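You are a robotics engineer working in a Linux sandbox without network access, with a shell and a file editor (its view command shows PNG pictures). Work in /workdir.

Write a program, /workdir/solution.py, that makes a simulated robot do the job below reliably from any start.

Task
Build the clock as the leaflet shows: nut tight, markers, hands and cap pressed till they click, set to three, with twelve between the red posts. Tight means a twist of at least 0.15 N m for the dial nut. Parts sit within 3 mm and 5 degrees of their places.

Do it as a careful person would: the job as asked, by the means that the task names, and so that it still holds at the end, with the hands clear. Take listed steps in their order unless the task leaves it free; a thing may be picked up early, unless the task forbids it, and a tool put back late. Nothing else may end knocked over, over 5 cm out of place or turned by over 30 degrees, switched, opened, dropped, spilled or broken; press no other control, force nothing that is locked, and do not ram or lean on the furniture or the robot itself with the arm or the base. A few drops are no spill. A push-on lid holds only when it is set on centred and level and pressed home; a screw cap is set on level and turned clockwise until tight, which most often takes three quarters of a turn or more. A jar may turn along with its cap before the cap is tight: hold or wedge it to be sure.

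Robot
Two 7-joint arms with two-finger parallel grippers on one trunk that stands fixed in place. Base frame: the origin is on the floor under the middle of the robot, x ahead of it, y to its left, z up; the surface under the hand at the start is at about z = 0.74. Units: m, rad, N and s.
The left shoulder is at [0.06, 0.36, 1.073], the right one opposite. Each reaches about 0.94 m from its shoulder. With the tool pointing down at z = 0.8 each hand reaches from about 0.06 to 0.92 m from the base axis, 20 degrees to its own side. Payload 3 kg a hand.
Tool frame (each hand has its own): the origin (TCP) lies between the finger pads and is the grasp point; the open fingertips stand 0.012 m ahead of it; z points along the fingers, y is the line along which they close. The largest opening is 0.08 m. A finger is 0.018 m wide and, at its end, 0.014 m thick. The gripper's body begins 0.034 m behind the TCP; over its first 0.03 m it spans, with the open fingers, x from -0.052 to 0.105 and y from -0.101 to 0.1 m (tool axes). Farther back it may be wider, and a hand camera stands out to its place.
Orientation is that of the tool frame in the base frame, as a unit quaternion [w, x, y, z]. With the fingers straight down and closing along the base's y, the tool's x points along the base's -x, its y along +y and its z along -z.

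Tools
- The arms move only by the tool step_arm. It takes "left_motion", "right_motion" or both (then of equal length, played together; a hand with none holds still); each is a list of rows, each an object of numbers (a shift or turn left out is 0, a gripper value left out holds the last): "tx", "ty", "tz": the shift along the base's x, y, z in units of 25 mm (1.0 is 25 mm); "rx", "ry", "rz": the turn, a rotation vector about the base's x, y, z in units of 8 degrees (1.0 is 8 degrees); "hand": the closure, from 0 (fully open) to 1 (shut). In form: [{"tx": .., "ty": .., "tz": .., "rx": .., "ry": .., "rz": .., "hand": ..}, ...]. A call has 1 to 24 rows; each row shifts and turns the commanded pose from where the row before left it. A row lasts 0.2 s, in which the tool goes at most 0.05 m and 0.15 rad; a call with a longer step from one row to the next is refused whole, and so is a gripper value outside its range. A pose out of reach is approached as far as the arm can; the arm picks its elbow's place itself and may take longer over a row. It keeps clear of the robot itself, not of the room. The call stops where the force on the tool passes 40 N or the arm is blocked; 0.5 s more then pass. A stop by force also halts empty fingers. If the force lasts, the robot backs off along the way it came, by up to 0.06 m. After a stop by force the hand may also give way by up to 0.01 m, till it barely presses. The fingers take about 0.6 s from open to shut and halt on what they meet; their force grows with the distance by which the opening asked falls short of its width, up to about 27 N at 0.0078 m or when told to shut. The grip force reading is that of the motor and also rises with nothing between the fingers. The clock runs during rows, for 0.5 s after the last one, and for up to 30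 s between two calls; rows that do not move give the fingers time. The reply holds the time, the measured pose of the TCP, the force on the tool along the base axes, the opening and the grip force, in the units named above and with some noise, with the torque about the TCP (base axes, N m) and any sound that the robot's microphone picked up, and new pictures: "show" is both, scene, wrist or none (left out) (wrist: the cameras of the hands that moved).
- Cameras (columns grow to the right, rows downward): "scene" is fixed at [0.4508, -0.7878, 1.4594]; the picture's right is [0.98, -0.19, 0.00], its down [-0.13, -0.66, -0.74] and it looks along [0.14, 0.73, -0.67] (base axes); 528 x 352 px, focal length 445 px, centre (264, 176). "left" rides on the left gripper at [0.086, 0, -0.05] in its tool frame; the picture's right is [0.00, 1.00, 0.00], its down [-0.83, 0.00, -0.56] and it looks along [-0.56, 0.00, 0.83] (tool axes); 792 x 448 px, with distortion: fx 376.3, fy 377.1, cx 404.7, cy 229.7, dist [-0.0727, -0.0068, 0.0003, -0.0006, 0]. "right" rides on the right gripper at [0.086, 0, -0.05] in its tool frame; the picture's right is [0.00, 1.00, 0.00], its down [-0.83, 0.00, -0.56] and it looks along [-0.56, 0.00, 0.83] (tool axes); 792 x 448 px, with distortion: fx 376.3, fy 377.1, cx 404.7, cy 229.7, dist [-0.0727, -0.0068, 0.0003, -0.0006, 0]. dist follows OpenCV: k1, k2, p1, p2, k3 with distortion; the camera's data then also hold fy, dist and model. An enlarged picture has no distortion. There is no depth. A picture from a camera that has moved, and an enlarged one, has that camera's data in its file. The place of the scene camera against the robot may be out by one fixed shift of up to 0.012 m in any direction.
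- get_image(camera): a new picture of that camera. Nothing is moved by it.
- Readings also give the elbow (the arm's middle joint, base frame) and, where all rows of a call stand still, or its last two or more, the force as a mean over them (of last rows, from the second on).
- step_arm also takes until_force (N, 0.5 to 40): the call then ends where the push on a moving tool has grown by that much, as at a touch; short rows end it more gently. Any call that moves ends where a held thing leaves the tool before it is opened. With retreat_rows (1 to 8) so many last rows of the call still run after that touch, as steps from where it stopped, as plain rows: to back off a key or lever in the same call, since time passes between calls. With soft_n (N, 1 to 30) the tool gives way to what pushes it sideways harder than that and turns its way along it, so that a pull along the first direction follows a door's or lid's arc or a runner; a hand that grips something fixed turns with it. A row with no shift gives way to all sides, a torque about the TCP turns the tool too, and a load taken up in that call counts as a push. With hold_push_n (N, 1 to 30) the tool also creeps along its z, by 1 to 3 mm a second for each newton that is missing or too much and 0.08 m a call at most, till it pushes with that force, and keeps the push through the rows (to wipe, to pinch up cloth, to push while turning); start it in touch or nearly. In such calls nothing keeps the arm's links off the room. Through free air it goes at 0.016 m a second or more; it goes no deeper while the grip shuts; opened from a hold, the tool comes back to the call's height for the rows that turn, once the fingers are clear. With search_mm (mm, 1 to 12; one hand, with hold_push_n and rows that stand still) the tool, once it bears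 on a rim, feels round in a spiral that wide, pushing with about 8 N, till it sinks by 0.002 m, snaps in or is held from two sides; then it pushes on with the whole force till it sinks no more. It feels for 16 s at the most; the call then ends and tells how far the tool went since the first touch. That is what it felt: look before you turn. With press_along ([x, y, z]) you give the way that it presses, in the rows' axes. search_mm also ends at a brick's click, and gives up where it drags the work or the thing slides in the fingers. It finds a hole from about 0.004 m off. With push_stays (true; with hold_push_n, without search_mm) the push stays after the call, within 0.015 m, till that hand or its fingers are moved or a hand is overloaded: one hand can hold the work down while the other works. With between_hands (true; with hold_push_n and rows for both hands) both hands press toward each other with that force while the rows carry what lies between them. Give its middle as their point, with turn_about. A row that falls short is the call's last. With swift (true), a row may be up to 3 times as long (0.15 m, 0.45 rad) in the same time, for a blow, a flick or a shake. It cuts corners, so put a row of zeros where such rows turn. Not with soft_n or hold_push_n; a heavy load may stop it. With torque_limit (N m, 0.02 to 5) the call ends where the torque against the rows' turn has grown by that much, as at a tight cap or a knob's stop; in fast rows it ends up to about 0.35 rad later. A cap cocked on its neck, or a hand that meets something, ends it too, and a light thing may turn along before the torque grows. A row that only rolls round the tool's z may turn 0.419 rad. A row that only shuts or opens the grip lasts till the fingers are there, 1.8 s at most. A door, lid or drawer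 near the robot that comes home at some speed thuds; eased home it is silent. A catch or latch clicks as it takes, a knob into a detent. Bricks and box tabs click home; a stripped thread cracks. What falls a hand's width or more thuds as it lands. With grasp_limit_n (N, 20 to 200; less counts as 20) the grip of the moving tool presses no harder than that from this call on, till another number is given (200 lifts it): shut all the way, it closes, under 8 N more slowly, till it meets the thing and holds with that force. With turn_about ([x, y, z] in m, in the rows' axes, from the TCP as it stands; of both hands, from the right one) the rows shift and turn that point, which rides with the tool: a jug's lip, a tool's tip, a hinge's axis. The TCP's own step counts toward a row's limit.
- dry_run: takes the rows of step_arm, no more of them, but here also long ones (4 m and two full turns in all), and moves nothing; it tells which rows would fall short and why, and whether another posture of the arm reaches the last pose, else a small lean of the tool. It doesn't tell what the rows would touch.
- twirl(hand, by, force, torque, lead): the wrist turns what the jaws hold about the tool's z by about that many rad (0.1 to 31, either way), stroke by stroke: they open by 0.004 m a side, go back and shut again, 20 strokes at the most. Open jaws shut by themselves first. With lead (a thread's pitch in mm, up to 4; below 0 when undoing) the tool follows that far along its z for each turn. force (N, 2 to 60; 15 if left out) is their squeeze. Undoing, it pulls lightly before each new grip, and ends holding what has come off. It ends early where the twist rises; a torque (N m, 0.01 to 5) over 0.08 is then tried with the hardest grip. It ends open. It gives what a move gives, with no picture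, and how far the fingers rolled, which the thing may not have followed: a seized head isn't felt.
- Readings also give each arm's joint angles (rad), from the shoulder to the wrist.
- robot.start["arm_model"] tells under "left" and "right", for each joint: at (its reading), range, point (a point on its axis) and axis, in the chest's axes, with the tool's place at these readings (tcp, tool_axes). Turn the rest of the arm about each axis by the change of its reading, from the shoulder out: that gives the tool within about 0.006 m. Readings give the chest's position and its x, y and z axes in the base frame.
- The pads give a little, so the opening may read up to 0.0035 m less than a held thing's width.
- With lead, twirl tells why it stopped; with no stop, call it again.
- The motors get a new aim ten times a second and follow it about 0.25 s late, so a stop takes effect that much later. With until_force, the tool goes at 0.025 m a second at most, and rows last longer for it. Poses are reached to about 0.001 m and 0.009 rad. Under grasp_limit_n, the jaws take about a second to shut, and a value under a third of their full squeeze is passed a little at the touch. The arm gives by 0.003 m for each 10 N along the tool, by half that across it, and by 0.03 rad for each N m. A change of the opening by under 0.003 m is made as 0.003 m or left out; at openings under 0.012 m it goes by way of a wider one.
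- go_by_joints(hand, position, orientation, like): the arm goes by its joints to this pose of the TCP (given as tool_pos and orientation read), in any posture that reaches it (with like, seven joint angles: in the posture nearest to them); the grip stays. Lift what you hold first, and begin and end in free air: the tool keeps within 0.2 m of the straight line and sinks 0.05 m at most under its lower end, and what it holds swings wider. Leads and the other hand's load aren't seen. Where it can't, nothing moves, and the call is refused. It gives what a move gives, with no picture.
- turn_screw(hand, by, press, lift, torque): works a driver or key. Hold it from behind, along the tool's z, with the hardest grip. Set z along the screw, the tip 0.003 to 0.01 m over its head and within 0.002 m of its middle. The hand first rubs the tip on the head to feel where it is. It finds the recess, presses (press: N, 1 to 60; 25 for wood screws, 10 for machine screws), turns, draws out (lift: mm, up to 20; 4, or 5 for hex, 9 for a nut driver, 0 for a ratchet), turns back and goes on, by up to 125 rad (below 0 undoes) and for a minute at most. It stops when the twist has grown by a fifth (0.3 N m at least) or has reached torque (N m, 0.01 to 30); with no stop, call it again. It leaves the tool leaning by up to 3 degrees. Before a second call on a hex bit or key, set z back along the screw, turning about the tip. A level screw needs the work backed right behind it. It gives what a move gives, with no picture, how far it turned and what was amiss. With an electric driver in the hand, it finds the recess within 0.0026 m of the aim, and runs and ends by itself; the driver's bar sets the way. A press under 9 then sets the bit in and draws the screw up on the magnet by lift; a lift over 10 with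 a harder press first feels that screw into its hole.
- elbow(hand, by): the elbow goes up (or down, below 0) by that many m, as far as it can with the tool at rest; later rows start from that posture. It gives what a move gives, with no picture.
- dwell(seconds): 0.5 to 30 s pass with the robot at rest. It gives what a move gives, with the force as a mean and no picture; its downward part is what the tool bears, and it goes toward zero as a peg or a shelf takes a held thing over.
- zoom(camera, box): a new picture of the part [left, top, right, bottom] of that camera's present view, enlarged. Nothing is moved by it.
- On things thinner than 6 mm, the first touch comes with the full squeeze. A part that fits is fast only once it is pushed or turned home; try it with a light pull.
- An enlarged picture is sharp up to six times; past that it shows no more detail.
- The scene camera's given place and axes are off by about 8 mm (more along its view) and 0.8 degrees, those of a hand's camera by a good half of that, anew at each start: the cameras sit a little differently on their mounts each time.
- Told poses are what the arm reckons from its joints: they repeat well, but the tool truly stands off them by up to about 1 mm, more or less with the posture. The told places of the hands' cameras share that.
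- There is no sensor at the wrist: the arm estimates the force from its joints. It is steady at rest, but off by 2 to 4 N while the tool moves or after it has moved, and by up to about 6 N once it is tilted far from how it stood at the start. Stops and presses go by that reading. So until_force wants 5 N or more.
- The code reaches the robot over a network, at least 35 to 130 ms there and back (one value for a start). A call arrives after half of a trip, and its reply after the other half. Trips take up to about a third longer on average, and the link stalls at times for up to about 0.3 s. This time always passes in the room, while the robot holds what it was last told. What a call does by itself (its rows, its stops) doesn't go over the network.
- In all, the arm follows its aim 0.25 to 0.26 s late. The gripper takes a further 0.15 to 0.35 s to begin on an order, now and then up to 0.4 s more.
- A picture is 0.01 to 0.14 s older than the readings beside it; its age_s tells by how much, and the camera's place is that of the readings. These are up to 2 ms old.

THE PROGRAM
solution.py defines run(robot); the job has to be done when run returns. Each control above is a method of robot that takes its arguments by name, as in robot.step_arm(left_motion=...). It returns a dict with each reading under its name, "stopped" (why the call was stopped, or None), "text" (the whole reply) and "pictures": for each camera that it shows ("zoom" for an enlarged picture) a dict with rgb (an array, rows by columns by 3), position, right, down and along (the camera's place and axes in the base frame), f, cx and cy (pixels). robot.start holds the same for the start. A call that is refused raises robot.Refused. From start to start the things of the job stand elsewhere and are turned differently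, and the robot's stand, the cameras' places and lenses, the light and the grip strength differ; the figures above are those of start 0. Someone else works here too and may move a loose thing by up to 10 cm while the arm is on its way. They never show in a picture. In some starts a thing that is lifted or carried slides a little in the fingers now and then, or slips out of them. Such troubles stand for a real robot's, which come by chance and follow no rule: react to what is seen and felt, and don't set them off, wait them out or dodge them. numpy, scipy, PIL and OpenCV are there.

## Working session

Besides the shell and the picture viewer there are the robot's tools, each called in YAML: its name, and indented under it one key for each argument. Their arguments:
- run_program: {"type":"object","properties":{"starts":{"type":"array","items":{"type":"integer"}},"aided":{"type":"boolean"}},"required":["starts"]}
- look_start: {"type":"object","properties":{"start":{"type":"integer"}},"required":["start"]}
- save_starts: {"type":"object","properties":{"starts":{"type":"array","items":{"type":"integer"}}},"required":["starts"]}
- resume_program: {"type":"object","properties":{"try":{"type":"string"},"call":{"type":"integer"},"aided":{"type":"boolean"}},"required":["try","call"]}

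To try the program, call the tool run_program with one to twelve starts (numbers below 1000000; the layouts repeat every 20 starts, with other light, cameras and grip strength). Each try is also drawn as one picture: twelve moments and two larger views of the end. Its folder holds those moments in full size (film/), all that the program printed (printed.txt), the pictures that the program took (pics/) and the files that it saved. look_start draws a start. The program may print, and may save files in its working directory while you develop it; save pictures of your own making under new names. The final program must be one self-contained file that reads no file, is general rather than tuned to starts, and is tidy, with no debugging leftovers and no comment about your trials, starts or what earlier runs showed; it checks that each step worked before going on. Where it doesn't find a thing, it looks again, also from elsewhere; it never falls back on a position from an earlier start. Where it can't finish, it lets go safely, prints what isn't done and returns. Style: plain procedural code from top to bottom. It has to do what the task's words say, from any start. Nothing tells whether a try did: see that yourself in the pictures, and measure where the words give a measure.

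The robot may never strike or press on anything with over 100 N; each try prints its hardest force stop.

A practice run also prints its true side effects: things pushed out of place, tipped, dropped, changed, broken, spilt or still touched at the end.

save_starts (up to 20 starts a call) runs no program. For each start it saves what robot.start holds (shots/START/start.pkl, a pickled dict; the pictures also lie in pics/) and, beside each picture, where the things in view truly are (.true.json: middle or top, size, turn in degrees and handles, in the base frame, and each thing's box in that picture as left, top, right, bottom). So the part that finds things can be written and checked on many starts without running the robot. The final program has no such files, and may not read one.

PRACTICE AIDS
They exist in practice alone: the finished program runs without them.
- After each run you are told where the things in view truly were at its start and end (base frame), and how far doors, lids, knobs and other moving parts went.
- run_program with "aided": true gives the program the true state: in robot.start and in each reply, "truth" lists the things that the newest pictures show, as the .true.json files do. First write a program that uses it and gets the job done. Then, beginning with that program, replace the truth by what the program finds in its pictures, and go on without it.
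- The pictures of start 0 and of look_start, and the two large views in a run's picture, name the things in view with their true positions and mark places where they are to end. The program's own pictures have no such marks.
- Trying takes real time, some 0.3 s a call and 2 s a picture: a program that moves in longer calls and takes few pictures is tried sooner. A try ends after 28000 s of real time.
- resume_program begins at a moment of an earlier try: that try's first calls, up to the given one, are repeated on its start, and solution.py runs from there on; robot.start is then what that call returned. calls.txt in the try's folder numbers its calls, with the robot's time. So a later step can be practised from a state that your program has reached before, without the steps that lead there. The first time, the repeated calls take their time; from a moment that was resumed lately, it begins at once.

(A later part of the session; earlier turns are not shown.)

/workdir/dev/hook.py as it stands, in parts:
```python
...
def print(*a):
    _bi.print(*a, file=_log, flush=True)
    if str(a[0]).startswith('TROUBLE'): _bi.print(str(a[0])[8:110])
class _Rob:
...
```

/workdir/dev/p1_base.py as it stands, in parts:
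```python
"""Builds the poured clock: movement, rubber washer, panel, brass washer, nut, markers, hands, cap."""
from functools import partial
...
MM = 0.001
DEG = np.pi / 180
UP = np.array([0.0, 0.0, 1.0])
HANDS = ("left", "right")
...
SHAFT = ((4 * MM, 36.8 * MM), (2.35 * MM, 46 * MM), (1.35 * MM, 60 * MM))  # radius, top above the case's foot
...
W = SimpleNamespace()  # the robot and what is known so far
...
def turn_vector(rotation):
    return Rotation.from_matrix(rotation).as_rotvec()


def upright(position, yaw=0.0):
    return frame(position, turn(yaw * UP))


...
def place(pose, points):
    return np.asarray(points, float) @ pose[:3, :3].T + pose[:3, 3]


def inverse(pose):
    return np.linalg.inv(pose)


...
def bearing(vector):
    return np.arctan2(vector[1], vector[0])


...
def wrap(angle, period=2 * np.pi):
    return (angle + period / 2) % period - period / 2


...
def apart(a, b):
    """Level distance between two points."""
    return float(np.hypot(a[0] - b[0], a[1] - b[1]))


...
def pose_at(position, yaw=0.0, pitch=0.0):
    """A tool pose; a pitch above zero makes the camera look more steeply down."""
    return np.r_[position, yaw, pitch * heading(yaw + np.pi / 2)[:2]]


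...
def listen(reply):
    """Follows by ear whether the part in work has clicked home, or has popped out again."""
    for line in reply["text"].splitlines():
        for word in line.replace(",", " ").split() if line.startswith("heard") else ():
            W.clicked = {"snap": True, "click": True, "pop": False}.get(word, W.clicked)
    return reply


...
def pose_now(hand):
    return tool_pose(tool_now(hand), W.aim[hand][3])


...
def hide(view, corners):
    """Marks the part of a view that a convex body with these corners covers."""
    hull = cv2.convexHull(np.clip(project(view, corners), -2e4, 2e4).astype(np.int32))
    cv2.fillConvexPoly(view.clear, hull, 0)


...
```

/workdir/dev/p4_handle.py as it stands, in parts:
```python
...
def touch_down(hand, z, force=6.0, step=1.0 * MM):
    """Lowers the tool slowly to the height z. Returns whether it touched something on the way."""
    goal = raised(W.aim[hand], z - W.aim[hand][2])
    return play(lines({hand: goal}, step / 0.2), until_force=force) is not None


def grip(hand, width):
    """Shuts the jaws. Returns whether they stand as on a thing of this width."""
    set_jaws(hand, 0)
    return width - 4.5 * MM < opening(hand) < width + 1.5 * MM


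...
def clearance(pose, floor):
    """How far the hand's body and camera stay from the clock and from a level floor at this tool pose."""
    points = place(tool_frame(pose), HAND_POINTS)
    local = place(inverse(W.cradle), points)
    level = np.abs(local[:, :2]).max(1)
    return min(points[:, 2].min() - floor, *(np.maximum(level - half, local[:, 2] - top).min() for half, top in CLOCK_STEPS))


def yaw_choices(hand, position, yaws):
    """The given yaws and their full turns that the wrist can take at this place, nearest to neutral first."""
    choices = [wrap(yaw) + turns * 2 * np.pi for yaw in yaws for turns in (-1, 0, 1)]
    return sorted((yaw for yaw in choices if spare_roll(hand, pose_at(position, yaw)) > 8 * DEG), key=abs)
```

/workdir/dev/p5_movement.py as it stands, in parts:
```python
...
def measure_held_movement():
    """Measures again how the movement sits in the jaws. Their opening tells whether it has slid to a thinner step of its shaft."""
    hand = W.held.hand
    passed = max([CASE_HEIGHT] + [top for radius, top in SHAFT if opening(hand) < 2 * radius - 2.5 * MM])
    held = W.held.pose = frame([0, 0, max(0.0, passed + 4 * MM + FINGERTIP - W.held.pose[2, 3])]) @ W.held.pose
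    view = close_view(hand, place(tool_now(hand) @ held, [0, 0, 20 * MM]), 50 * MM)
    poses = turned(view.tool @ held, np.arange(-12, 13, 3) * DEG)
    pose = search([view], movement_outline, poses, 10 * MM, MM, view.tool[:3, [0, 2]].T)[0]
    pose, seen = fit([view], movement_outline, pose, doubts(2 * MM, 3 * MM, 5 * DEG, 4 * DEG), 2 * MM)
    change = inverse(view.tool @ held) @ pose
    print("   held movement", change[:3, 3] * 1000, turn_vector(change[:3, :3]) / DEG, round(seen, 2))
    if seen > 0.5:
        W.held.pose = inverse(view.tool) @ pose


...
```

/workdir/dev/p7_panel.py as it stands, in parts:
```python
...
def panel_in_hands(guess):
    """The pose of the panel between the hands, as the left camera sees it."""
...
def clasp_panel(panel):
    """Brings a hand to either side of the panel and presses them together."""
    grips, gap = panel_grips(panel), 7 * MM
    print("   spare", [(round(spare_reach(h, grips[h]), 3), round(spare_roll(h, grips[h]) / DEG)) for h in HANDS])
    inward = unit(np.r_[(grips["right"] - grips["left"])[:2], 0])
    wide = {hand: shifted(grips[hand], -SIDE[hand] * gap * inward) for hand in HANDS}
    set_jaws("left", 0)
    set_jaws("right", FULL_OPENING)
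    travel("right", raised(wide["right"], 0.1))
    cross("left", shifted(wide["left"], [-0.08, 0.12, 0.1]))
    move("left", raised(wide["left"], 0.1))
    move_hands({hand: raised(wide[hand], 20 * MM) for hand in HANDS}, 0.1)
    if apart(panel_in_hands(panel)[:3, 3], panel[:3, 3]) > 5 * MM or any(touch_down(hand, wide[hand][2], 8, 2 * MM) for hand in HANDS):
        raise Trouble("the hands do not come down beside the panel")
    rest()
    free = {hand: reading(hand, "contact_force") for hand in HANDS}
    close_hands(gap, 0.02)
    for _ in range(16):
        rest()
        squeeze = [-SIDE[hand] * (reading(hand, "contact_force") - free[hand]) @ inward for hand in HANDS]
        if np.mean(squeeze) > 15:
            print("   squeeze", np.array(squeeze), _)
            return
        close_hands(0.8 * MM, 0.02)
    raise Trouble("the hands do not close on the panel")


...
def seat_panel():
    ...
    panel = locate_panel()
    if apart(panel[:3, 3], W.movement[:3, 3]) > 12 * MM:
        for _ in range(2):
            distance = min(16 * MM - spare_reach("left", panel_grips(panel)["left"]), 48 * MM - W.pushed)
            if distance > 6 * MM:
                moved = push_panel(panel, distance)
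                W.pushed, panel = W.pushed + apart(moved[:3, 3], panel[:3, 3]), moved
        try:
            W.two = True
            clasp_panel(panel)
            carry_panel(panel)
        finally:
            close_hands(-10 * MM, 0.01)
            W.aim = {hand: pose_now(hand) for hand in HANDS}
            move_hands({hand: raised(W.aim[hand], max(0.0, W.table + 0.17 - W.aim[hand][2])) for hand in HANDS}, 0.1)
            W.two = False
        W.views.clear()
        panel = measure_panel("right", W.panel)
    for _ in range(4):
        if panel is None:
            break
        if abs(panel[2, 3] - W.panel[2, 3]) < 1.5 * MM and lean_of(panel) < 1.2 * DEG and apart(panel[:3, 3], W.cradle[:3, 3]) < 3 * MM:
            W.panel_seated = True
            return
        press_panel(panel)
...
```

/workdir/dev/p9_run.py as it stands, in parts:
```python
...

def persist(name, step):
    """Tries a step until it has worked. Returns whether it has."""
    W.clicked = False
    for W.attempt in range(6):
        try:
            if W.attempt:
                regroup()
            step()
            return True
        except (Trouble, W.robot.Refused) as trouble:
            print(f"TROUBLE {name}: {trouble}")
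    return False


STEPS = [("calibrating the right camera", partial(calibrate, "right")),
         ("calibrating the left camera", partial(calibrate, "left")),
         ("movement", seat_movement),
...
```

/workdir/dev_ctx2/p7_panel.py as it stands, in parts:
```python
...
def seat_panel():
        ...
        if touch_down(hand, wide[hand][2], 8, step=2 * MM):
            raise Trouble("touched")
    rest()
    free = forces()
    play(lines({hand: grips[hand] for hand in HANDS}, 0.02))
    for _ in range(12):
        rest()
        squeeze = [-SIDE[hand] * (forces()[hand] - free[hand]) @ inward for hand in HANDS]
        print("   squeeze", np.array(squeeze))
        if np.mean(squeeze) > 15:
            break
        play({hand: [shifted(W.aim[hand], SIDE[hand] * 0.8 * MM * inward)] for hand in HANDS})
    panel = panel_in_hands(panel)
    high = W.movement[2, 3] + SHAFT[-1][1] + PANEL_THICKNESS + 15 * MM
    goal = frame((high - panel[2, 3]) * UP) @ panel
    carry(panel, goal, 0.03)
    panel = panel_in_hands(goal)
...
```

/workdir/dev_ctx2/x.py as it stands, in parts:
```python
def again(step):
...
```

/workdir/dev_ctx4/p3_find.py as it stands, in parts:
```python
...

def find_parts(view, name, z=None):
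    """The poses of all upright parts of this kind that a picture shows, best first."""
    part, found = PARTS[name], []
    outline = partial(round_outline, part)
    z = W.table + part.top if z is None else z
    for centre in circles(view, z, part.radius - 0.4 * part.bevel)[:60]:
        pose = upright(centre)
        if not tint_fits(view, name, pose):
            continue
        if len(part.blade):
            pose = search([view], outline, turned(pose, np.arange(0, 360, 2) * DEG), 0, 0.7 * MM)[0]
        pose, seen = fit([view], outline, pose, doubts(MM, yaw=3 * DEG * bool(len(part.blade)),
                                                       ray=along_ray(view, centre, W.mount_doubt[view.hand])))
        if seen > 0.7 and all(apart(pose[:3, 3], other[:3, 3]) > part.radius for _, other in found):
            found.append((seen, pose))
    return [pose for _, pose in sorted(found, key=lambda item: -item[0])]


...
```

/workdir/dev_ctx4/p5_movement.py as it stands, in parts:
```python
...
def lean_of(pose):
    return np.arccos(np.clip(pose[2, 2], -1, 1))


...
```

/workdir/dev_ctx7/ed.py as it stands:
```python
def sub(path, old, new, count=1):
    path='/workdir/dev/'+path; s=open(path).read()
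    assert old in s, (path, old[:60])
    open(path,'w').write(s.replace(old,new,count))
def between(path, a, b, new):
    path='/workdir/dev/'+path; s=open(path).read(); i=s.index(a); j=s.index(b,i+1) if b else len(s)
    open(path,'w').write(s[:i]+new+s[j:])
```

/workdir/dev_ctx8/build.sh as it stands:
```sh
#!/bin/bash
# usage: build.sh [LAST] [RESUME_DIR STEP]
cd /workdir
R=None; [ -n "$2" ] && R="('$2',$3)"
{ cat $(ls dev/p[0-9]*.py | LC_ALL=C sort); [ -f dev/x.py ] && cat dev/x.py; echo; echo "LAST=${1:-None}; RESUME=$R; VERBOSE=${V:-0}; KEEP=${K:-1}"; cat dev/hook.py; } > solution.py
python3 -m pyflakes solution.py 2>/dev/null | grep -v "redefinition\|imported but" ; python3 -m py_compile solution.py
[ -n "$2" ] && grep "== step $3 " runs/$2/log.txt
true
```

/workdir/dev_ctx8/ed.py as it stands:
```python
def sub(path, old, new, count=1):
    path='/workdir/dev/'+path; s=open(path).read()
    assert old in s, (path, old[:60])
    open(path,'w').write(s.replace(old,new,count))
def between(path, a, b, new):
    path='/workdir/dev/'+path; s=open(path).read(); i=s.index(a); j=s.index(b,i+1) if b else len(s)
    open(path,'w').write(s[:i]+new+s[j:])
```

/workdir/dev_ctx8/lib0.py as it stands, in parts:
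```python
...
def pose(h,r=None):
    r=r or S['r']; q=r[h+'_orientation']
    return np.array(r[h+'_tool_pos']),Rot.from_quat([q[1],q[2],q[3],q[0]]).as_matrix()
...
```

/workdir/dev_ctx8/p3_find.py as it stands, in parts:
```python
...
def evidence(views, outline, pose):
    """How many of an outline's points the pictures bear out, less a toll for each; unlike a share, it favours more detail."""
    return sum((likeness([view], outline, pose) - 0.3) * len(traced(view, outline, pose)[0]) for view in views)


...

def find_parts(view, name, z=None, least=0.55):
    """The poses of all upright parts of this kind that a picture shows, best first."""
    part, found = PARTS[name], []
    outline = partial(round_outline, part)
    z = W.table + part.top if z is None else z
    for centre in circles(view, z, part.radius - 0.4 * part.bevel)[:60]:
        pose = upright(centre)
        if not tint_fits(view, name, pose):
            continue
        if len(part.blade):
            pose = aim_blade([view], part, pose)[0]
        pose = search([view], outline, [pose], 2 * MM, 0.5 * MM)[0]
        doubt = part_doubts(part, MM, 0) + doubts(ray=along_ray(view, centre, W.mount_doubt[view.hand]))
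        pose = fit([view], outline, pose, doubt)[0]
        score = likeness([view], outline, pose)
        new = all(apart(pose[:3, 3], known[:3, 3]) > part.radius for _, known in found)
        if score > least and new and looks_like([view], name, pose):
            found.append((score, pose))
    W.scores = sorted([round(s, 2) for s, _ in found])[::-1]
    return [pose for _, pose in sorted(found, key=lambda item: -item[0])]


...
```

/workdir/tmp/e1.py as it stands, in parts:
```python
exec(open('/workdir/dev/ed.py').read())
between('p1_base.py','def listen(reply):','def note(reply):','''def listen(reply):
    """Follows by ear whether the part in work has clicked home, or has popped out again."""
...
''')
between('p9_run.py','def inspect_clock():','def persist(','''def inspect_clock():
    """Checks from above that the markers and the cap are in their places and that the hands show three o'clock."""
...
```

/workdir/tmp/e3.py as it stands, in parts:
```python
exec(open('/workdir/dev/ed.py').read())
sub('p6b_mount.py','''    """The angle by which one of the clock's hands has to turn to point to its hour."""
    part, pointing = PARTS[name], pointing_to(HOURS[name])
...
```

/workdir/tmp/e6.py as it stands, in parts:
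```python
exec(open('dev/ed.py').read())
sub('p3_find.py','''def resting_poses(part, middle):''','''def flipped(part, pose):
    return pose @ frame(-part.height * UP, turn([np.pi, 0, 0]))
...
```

```bash
cd /workdir; cp -r dev dev_ctx9; cat > tmp/e.py <<'EOF'
exec(open('/workdir/dev/ed.py').read())
sub('p1_base.py','"""Builds the poured clock: movement, rubber washer, panel, brass washer, nut, markers, hands, cap."""','"""Builds the clock in the leaflet\'s order: movement, rubber washer, panel, brass washer, nut, markers, hands, cap."""')
sub('p1_base.py','''    """Follows by ear whether the part in work has clicked home, or has popped out again."""
    for line in reply["text"].splitlines():
''','''    """Follows by ear whether the part in work has clicked home or popped out again, and passes on any touch of the arm."""
    for line in reply["text"].splitlines():
        if "leant on" in line:
            print(f"Warning: {line}")
''')
sub('p3_find.py','def find_parts(view, name, z=None, least=0.55):','def find_parts(view, name, z=None):')
sub('p3_find.py','if score > least and new','if score > 0.55 and new')
sub('p3_find.py','''    W.scores = sorted([round(s, 2) for s, _ in found])[::-1]
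''','')
sub('p7_panel.py','''            W.two = True
''','')
sub('p7_panel.py','''            W.two = False
''','')
sub('p7_panel.py','print("   squeeze", np.array(squeeze), _)','print("   squeeze", np.array(squeeze))')
sub('p9_run.py','''        except (Trouble, W.robot.Refused) as trouble:
            print(f"TROUBLE {name}: {trouble}")''','''        except troubles() as trouble:
            print(f"Trouble with the {name}: {trouble}")''')
sub('p9_run.py','''        except (Trouble, W.robot.Refused) as trouble:
            print(f"While standing back: {trouble}")''','''        except troubles() as trouble:
            print(f"Trouble in standing back: {trouble}")''')
sub('p9_run.py','''def persist(name, step):''','''def troubles():
    """What may end an attempt. The last two arise when a picture leaves nothing to fit or no pose is left to choose from."""
    return Trouble, W.robot.Refused, ValueError, IndexError


def persist(name, step):''')
sub('p9_run.py','"calibrating the right camera"','"right camera\'s calibration"')
sub('p9_run.py','"calibrating the left camera"','"left camera\'s calibration"')
sub('hook.py',"if str(a[0]).startswith('TROUBLE'): _bi.print(str(a[0])[8:110])","if str(a[0]).startswith(('Trouble', 'Warning')): _bi.print(str(a[0]).replace('Trouble with the ', '')[:110])")
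EOF
python3 tmp/e.py; grep -n "find_parts(" dev/p*.py; K=0 dev/build.sh; python3 -m pyflakes solution.py | head; sed -n 120,339p dev/p2_vision.py
```

```text
dev/p3_find.py:118:def find_parts(view, name, z=None):
dev/p4_handle.py:111:    markers = [(name, pose) for name in ("small marker", "large marker") for pose in find_parts(view, name)]
dev/p6_parts.py:72:        poses = find_parts(view, name, on_panel + part.height / 2 + lifted)
dev/p6_parts.py:101:        for pose in find_parts(view, name)[:3] if any(view is known for known in W.views) else ():
    """The shaft above a part's seat, and the nut or hub just under that seat."""
    edges = [shaft_outline(eye, SEATS[name])]
    if name in UNDER:
        part = PARTS[UNDER[name]]
        top = (SEATS[UNDER[name]] + part.height) * UP
        edges.append(carried(frame(top), np.vstack([ring(part.radius - part.bevel, 0, 32),
                                                    flanks(part.radius, -part.height, 0, eye - top, 10)])))
    return np.vstack(edges)


def case_outline(eye):
    return np.vstack([box_silhouette(CASE_HALF, 0, CASE_HEIGHT, eye, 14, 3.2 * MM), shaft_outline(eye)])


def movement_outline(eye):
    edges = [case_outline(eye)]
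    reach, half, z = HANGER
    if eye[0] > -0.6 * eye[2]:
        edges += [segment((reach, -half, z), (reach, half, z))]
        edges += [segment((reach - 10 * MM, y, z), (reach, y, z), 5) for y in (-half, half)]
    return np.vstack(edges)


def hole_places():
    """The twelve marker holes in the panel's frame."""
    return HOLE_CIRCLE * heading(np.arange(12) * np.pi / 6)


def hole_kind(hour):
    return "small marker" if hour % 3 else "large marker"


def hole_outline(kind, eye):
    return ring(HOLE_RADIUS[kind], 0, 24)


def panel_outline(eye):
    edges = [ring(HOLE_RADIUS[hole_kind(hour)], 0, 12, centre) for hour, centre in enumerate(hole_places())]
    edges.append(ring(HOLE_RADIUS["shaft"], 0, 12))
    edges.append(box_silhouette(PANEL_HALF, -PANEL_THICKNESS, 0, eye, 20))
    return np.vstack(edges)


def dial_outline(eye):
    """The panel's edges, its empty holes and the markers in the others."""
    edges = [box_silhouette(PANEL_HALF, -PANEL_THICKNESS, 0, eye, 20)]
    for hour, centre in enumerate(hole_places()):
        part = PARTS[hole_kind(hour)]
        top = centre + part.height * UP
        edges.append(carried(frame(top), round_outline(part, eye - top))[::3] if hour in W.filled
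                     else ring(HOLE_RADIUS[hole_kind(hour)], 0, 20, centre))
    return np.vstack(edges)


def cradle_outline(eye):
    """The tops of the posts' guides, with the pocket's walls or else the dial; the red posts stand toward +x."""
    edges = []
    for angle in np.arange(4) * np.pi / 2:
        side = []
        for y in (-1, 1):
            side += [segment((x, y * POST[0], GUIDE_TOP), (x, y * 91 * MM, GUIDE_TOP), 6) for x in (93.8 * MM, POST[1])]
            if not W.panel_seated:
                side += [segment((x, y * 12 * MM, POCKET_TOP), (x, y * 28 * MM, POCKET_TOP), 5) for x in (30.4 * MM, 36 * MM)]
                side += [segment((POST[0], y * POST[0], SEAT), (POST[0], y * 88 * MM, SEAT), 4)]
        edges.append(carried(upright((0, 0, 0), angle), np.vstack(side)))
    if W.panel_seated:
        top = (SEAT + PANEL_THICKNESS) * UP
        edges.append(carried(frame(top), dial_outline(eye - top)))
    return np.vstack(edges)


# ---------------------------------------------------------------- matching outlines to pictures

def lookup(image, pixels, outside=0):
    """An image's values at these pixels, without interpolation."""
    x, y = np.rint(pixels[..., 0]).astype(int), np.rint(pixels[..., 1]).astype(int)
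    inside = (x >= 0) & (y >= 0) & (x < image.shape[1]) & (y < image.shape[0])
    values = image[y.clip(0, image.shape[0] - 1), x.clip(0, image.shape[1] - 1)]
    return np.where(inside.reshape(inside.shape + (1,) * (image.ndim - 2)), values, outside)


def edge_field(shade, clear):
    """At each pixel a complex number: its size tells how surely there is an edge, its angle twice the normal's."""
    smooth = cv2.GaussianBlur(shade, (0, 0), 0.8)
    gx, gy = (cv2.Sobel(smooth, -1, *order) / 8 for order in ((1, 0), (0, 1)))
    field = ((gx * gx - gy * gy).sum(2) + 2j * (gx * gy).sum(2)) / ((gx * gx + gy * gy).sum(2) + 0.004)
    return field * cv2.erode(clear, np.ones((5, 5), np.uint8))


def pixels_per_metre(view, point):
    return view.f / max((point - view.camera[:3, 3]) @ view.camera[:3, 2], 0.02)


def traced(view, outline, pose):
    """An outline's points in the room, their pixels and the edge's normals in the picture."""
    edges = carried(pose, outline(place(inverse(pose), view.camera[:3, 3])))
    pixels = project(view, edges[:, :3])
    along = project(view, edges[:, :3] + 0.1 * MM * edges[:, 3:]) - pixels
    return edges[:, :3], pixels, unit(along[:, ::-1] * [1, -1] + 1e-12)


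def search(views, outline, poses, span, step, axes=np.eye(3)[:2]):
    """Tries each pose on a grid of shifts along two axes. Returns the best pose and its score, at most 1."""
    ticks = np.arange(-span, span + step / 2, step)
    grid = np.stack(np.meshgrid(ticks, ticks), -1).reshape(-1, 2)
    best, best_score = poses[0], -1.0
    for pose in poses:
        scores, seen, count = np.zeros(len(grid)), np.zeros(len(grid)), 0
        for view in views:
            shrink = max(1, int(0.8 * step * pixels_per_metre(view, pose[:3, 3]) + 0.5))
            if shrink not in view.fields:
                height, width = np.array(view.clear.shape) // shrink
                shade = view.shade[:height * shrink, :width * shrink].reshape(height, shrink, width, shrink, 3)
                clear = view.clear[shrink // 2::shrink, shrink // 2::shrink][:height, :width]
                view.fields[shrink] = edge_field(shade.mean((1, 3)), np.ascontiguousarray(clear))
            points, pixels, normals = traced(view, outline, pose)
            rates = np.stack([(project(view, points + MM * axis) - pixels) / MM for axis in axes])
            moved = (pixels + np.tensordot(grid, rates, 1) + 0.5) / shrink - 0.5
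            field = lookup(view.fields[shrink], moved)
            scores += (field * (normals[:, 0] - 1j * normals[:, 1]) ** 2).real.sum(1)
            seen += (field != 0).sum(1)
            count += len(points)
        scores /= np.maximum(seen, 0.5 * count)
        if scores.max() > best_score:
            best, best_score = frame(grid[scores.argmax()] @ axes) @ pose, scores.max()
    return best, best_score


def likeness(views, outline, pose):
    """How well the pictures show an outline at this pose, from 0 to 1."""
    return np.mean([search([view], outline, [pose], 0.5 * MM, 0.5 * MM)[1] for view in views])


def nearby_edges(view, pixels, normals, reach):
    """For each pixel: how far along its normal the best edge lies, how sure it is, and whether it is in view."""
    blur = max(0.7, reach / 6)
    step = blur / 2
    offsets = np.arange(-np.ceil(reach / step) - 6, np.ceil(reach / step) + 7) * step
    across = pixels[:, None] + offsets[:, None] * normals[:, None]
    profile = 0
    for sideways in np.array([-2, -1, 0, 1, 2]) * max(1, blur / 2):
        spots = (across + sideways * normals[:, None, ::-1] * [1, -1]).astype(np.float32)
        profile += np.exp(cv2.remap(view.shade, spots[..., 0], spots[..., 1], cv2.INTER_LINEAR, None, cv2.BORDER_REPLICATE))
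    profile /= profile.mean(1, keepdims=True)
    slope = np.linalg.norm(gaussian_filter1d(profile, 2, axis=1, order=1, mode="nearest"), axis=2) * 6
    before, at, after = slope[:, 4:-6], slope[:, 5:-5], slope[:, 6:-4]
    sure = at ** 2 / (at ** 2 + 0.15 ** 2) * ((at >= before) & (at > after))
    rows, best = np.arange(len(pixels)), (sure * np.sqrt(at) * np.exp(-(offsets[5:-5] / reach) ** 2)).argmax(1)
    before, at, after = before[rows, best], at[rows, best], after[rows, best]
    found = offsets[5:-5][best] + step * np.clip(0.5 * (after - before) / (2 * at - before - after + 1e-9), -1, 1)
    return found, sure[rows, best], lookup(view.clear, across[:, 4:-4]).all(1)


def doubts(level=0.0, height=0.0, yaw=0.0, lean=0.0, ray=np.zeros(3), axes=np.eye(3)):
    """Rows of a shift and a turn by which a pose may well be off; ray is one more shift."""
    rows = np.diag([level, level, height, lean, lean, yaw]) @ np.kron(np.eye(2), axes.T)
    return np.vstack([rows, np.r_[ray, 0, 0, 0]])


def along_ray(view, point, length):
    return length * unit(point - view.camera[:3, 3])


def fit(views, outline, pose, doubt, reach=MM, in_view=0.5):
    """Fits an outline to the pictures' edges. Returns the pose and the share of the outline that was seen."""
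    fitted, x = pose, np.zeros(len(doubt))
    for narrowing in (1, 1, 0.5, 0.5, 0.3, 0.3):
        rows, misses, sures, count = [], [], [], 0
        for view in views:
            window = max(2.0, narrowing * reach * pixels_per_metre(view, fitted[:3, 3]))
            points, pixels, normals = traced(view, outline, fitted)
            found, sure, seen = nearby_edges(view, pixels, normals, window)
            shifts = doubt[:, None, :3] + np.cross(doubt[:, None, 3:], points - fitted[:3, 3])
            rates = ((project(view, points + 0.01 * shifts) - pixels) * normals).sum(2).T / 0.01
            tolerance = max(0.7, window / 4)
            rows.append(rates[seen] / tolerance)
            misses.append(found[seen] / tolerance)
            sures.append(sure[seen])
            count += len(points)
        rows, misses, sures = np.vstack(rows), np.concatenate(misses), np.concatenate(sures)
        change = np.zeros(len(doubt))
        for _ in range(6):
            weights = 0.3 * sures / (1 + (misses - rows @ change) ** 2) ** 2
            change = np.linalg.solve(rows.T * weights @ rows + np.eye(len(doubt)), rows.T * weights @ misses - x)
        x += change
        shift, spin = (x @ doubt).reshape(2, 3)
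        fitted = frame(pose[:3, 3] + shift, turn(spin) @ pose[:3, :3])
    matched = (sures > 0.3) & (np.abs(misses - rows @ change) < 1.8)
    return fitted, matched.sum() / max(len(matched), in_view * count)


def plan_view(view, z, step):
    """The picture as seen from above if all lay at the height z: the points, their shades and which are seen."""
    x, y = np.meshgrid(np.arange(0.2, 0.95, step), np.arange(-0.75, 0.6, step), indexing="ij")
    points = np.stack([x, y, np.full_like(x, z)], -1)
    pixels = project(view, points).astype(np.float32)
    clear = lookup(view.clear, pixels).astype(np.uint8)
    rows, columns = (np.flatnonzero(clear.any(axis)) for axis in (1, 0))
    window = np.s_[rows[0]:rows[-1] + 1, columns[0]:columns[-1] + 1]
    shade = cv2.remap(view.shade, pixels[window][..., 0], pixels[window][..., 1], cv2.INTER_LINEAR)
    return points[window], shade, np.ascontiguousarray(clear[window])


def peaks(points, scores, least, spacing):
    """The points at a score map's local maxima above a least score, best first."""
    found = (scores == maximum_filter(scores, spacing)) & (scores > least)
    return points[found][np.argsort(-scores[found])]


def circles(view, z, radius, least=0.3):
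    """The middles of level circles of this radius at the height z."""
    step = 0.7 * MM
    points, shade, clear = plan_view(view, z, step)
    field = edge_field(shade, clear)
    ticks = np.arange(-int(radius / step) - 3, int(radius / step) + 4)
    spots = ticks[None] + 1j * ticks[:, None]
    weights = np.exp(-0.5 * (np.abs(spots) - radius / step) ** 2 / 0.6)
    kernel = weights * np.exp(2j * np.angle(spots)) / weights.sum()
    scores = sum(cv2.filter2D(np.float32(part(field)), -1, np.float32(part(kernel))) for part in (np.real, np.imag))
    return peaks(points, scores, least, 11)
python3.13: No module named pyflakes
```

```bash
cd /workdir; cat > dev/final.sh <<'EOF'
#!/bin/bash
# builds the clean final program into $1 (default solution.py)
cd /workdir
cat $(ls dev/p[0-9]*.py | LC_ALL=C sort) | grep -v '^ *print(f\?"   ' > ${1:-solution.py}
python3 dev/lint.py ${1:-solution.py}
EOF
chmod +x dev/final.sh
cat > dev/lint.py <<'EOF'
import ast, sys, builtins, symtable, re
src=open(sys.argv[1]).read(); tree=ast.parse(src)
loads={n.id for n in ast.walk(tree) if isinstance(n,ast.Name) and isinstance(n.ctx,ast.Load)}
top=symtable.symtable(src,'s','exec')
names={s.get_name() for s in top.get_symbols() if s.is_assigned() or s.is_imported() or s.is_namespace()}
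print('unused globals:',sorted(n for n in names if n not in loads and n!='run'))
def walk(t):
    for s in t.get_symbols():
        if s.is_global() and s.is_referenced() and s.get_name() not in names and not hasattr(builtins,s.get_name()): print('undefined',s.get_name(),t.get_name())
    for c in t.get_children(): walk(c)
walk(top)
for f in ast.walk(tree):
    if isinstance(f,ast.FunctionDef):
        st={n.id for n in ast.walk(f) if isinstance(n,ast.Name) and isinstance(n.ctx,ast.Store)}|{a.arg for a in f.args.args}
        ld={n.id for n in ast.walk(f) if isinstance(n,ast.Name) and isinstance(n.ctx,ast.Load)}
        u=st-ld-{'_'}
        if u: print('unused local',f.name,u)
at={}
for n in ast.walk(tree):
    if isinstance(n,ast.Attribute) and isinstance(n.value,ast.Name) and n.value.id=='W': at.setdefault(n.attr,set()).add(type(n.ctx).__name__)
print('W one-sided:',{k:v for k,v in at.items() if len(v)<2})
L=src.split('\n'); print(len(L),'lines; longest',max(map(len,L)),'; over 130:',[i+1 for i,l in enumerate(L) if len(l)>130])
EOF
dev/final.sh tmp/final.py; grep -n "print(" tmp/final.py; tail -c 300 solution.py; grep -n "^LAST" solution.py
```

```text
unused globals: []
unused local blade_outline {'eye'}
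unused local hole_outline {'eye'}
unused local measure_held_movement {'change'}
W one-sided: {}
2283 lines; longest 136 ; over 130: [868, 1168, 1254, 1262, 1354, 1563, 1711, 2109, 2182]
167:            print(f"Warning: {line}")
2222:        print(f"The {name} is {error / DEG:.1f} degrees off {hour}.")
2242:            print(f"Trouble with the {name}: {trouble}")
2274:            print(f"Trouble in standing back: {trouble}")
2281:    print("Not done: " + ", ".join(undone) if undone else "The clock is built and set to three.")
ey:.2f}'); rob.ey = 0
            if not persist(name, step): _bi.print('GAVE UP', name); break
        if LAST is None: stand_back()
        rest(); _save(i + 1); print(f'== step {i+1} end call {rob.n}')
    except Exception:
        print(_tb.format_exc()[-900:]); _bi.print('FAILED')
    _flush()
2312:LAST=None; RESUME=None; VERBOSE=0; KEEP=0
```

```bash
cd /workdir; cat > tmp/e.py <<'EOF'
exec(open('/workdir/dev/ed.py').read())
sub('p5_movement.py','''    change = inverse(view.tool @ held) @ pose
    print("   held movement", change[:3, 3] * 1000, turn_vector(change[:3, :3]) / DEG, round(seen, 2))
''','''    print("   held movement", (inverse(view.tool @ held) @ pose)[:3, 3] * 1000, turn_vector((inverse(view.tool @ held) @ pose)[:3, :3]) / DEG, round(seen, 2))
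''')
EOF
python3 tmp/e.py; dev/final.sh tmp/final.py; for n in $(awk 'length>130{print NR}' tmp/final.py); do sed -n ${n}p tmp/final.py; done
```

```text
unused globals: []
unused local blade_outline {'eye'}
unused local hole_outline {'eye'}
W one-sided: {}
2282 lines; longest 136 ; over 130: [868, 1168, 1254, 1262, 1353, 1562, 1710, 2108, 2181]
    best = max(fits, key=lambda pose: evidence(views, outline, pose) * (1.1 if abs(wrap(lean_of(pose), np.pi / 2)) < 4 * DEG else 1))
    """Notes that the jaws have gripped a thing that stands at this pose. Rubber gives, and the movement's shaft has thinner steps."""
    if seen < 0.55 or touch_down(hand, goal[2], step=3 * MM) or pose_now(hand)[2] > goal[2] + 3 * MM or not grip(hand, 2 * SHAFT[0][0]):
    """Measures again how the movement sits in the jaws. Their opening tells whether it has slid to a thinner step of its shaft."""
        hide(view, place(pose, [(x, side * (y + margin), -part.height) for x, y in [(0, 4 * MM), *part.blade] for side in (-1, 1)]))
        yaw = max(yaw_choices(hand, spot, yaws), key=lambda yaw: min(clearance(pose_at(spot + 10 * MM * UP, yaw, pitch), 0), 4 * MM))
    change = upright(np.r_[pose[:2, 3], 0], bearing(pose[:, 0])) @ inverse(upright(np.r_[former[:2, 3], 0], bearing(former[:, 0])))
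    if apart(panel_in_hands(panel)[:3, 3], panel[:3, 3]) > 5 * MM or any(touch_down(hand, wide[hand][2], 8, 2 * MM) for hand in HANDS):
        if abs(panel[2, 3] - W.panel[2, 3]) < 1.5 * MM and lean_of(panel) < 1.2 * DEG and apart(panel[:3, 3], W.cradle[:3, 3]) < 3 * MM:
```

```bash
cd /workdir; cat > tmp/e.py <<'EOF'
exec(open('/workdir/dev/ed.py').read())
sub('p3_find.py','''    best = max(fits, key=lambda pose: evidence(views, outline, pose) * (1.1 if abs(wrap(lean_of(pose), np.pi / 2)) < 4 * DEG else 1))
''','''    favours = [1.1 if abs(wrap(lean_of(pose), np.pi / 2)) < 4 * DEG else 1 for pose in fits]  # for standing or lying level
    best = fits[np.argmax([favour * evidence(views, outline, pose) for favour, pose in zip(favours, fits)])]
''')
sub('p4_handle.py','''"""Notes that the jaws have gripped a thing that stands at this pose. Rubber gives, and the movement's shaft has thinner steps."""''','''"""Notes that the jaws have gripped a thing at this pose. Rubber gives, and the movement's shaft has thinner steps."""''')
sub('p5_movement.py','''    if seen < 0.55 or touch_down(hand, goal[2], step=3 * MM) or pose_now(hand)[2] > goal[2] + 3 * MM or not grip(hand, 2 * SHAFT[0][0]):
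''','''    arrived = seen >= 0.55 and not touch_down(hand, goal[2], step=3 * MM) and pose_now(hand)[2] <= goal[2] + 3 * MM
    if not (arrived and grip(hand, 2 * SHAFT[0][0])):
''')
sub('p5_movement.py','''"""Measures again how the movement sits in the jaws. Their opening tells whether it has slid to a thinner step of its shaft."""''','''"""Measures again how the movement sits in the jaws. Their opening tells if it has slid to a thinner step of its shaft."""''')
sub('p6_parts.py','''        hide(view, place(pose, [(x, side * (y + margin), -part.height) for x, y in [(0, 4 * MM), *part.blade] for side in (-1, 1)]))
''','''        blade = [(x, side * (y + margin), -part.height) for x, y in [(0, 4 * MM), *part.blade] for side in (-1, 1)]
        hide(view, place(pose, blade))
''')
sub('p6_parts.py','''        yaw = max(yaw_choices(hand, spot, yaws), key=lambda yaw: min(clearance(pose_at(spot + 10 * MM * UP, yaw, pitch), 0), 4 * MM))
''','''        yaw = max(yaw_choices(hand, spot, yaws),
                  key=lambda yaw: min(clearance(pose_at(spot + 10 * MM * UP, yaw, pitch), 0), 4 * MM))
''')
sub('p6b_mount.py','''    change = upright(np.r_[pose[:2, 3], 0], bearing(pose[:, 0])) @ inverse(upright(np.r_[former[:2, 3], 0], bearing(former[:, 0])))
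''','''    now, before = (upright(np.r_[seen[:2, 3], 0], bearing(seen[:, 0])) for seen in (pose, former))
    change = now @ inverse(before)
''')
sub('p7_panel.py','''    if apart(panel_in_hands(panel)[:3, 3], panel[:3, 3]) > 5 * MM or any(touch_down(hand, wide[hand][2], 8, 2 * MM) for hand in HANDS):
''','''    moved = apart(panel_in_hands(panel)[:3, 3], panel[:3, 3]) > 5 * MM
    if moved or any(touch_down(hand, wide[hand][2], 8, 2 * MM) for hand in HANDS):
''')
sub('p7_panel.py','''        if abs(panel[2, 3] - W.panel[2, 3]) < 1.5 * MM and lean_of(panel) < 1.2 * DEG and apart(panel[:3, 3], W.cradle[:3, 3]) < 3 * MM:
''','''        flat = abs(panel[2, 3] - W.panel[2, 3]) < 1.5 * MM and lean_of(panel) < 1.2 * DEG
        if flat and apart(panel[:3, 3], W.cradle[:3, 3]) < 3 * MM:
''')
EOF
python3 tmp/e.py; dev/final.sh tmp/final.py; K=0 dev/build.sh 2>&1 | tail -3
```

```text
unused globals: []
unused local blade_outline {'eye'}
unused local hole_outline {'eye'}
W one-sided: {}
2289 lines; longest 130 ; over 130: []
```

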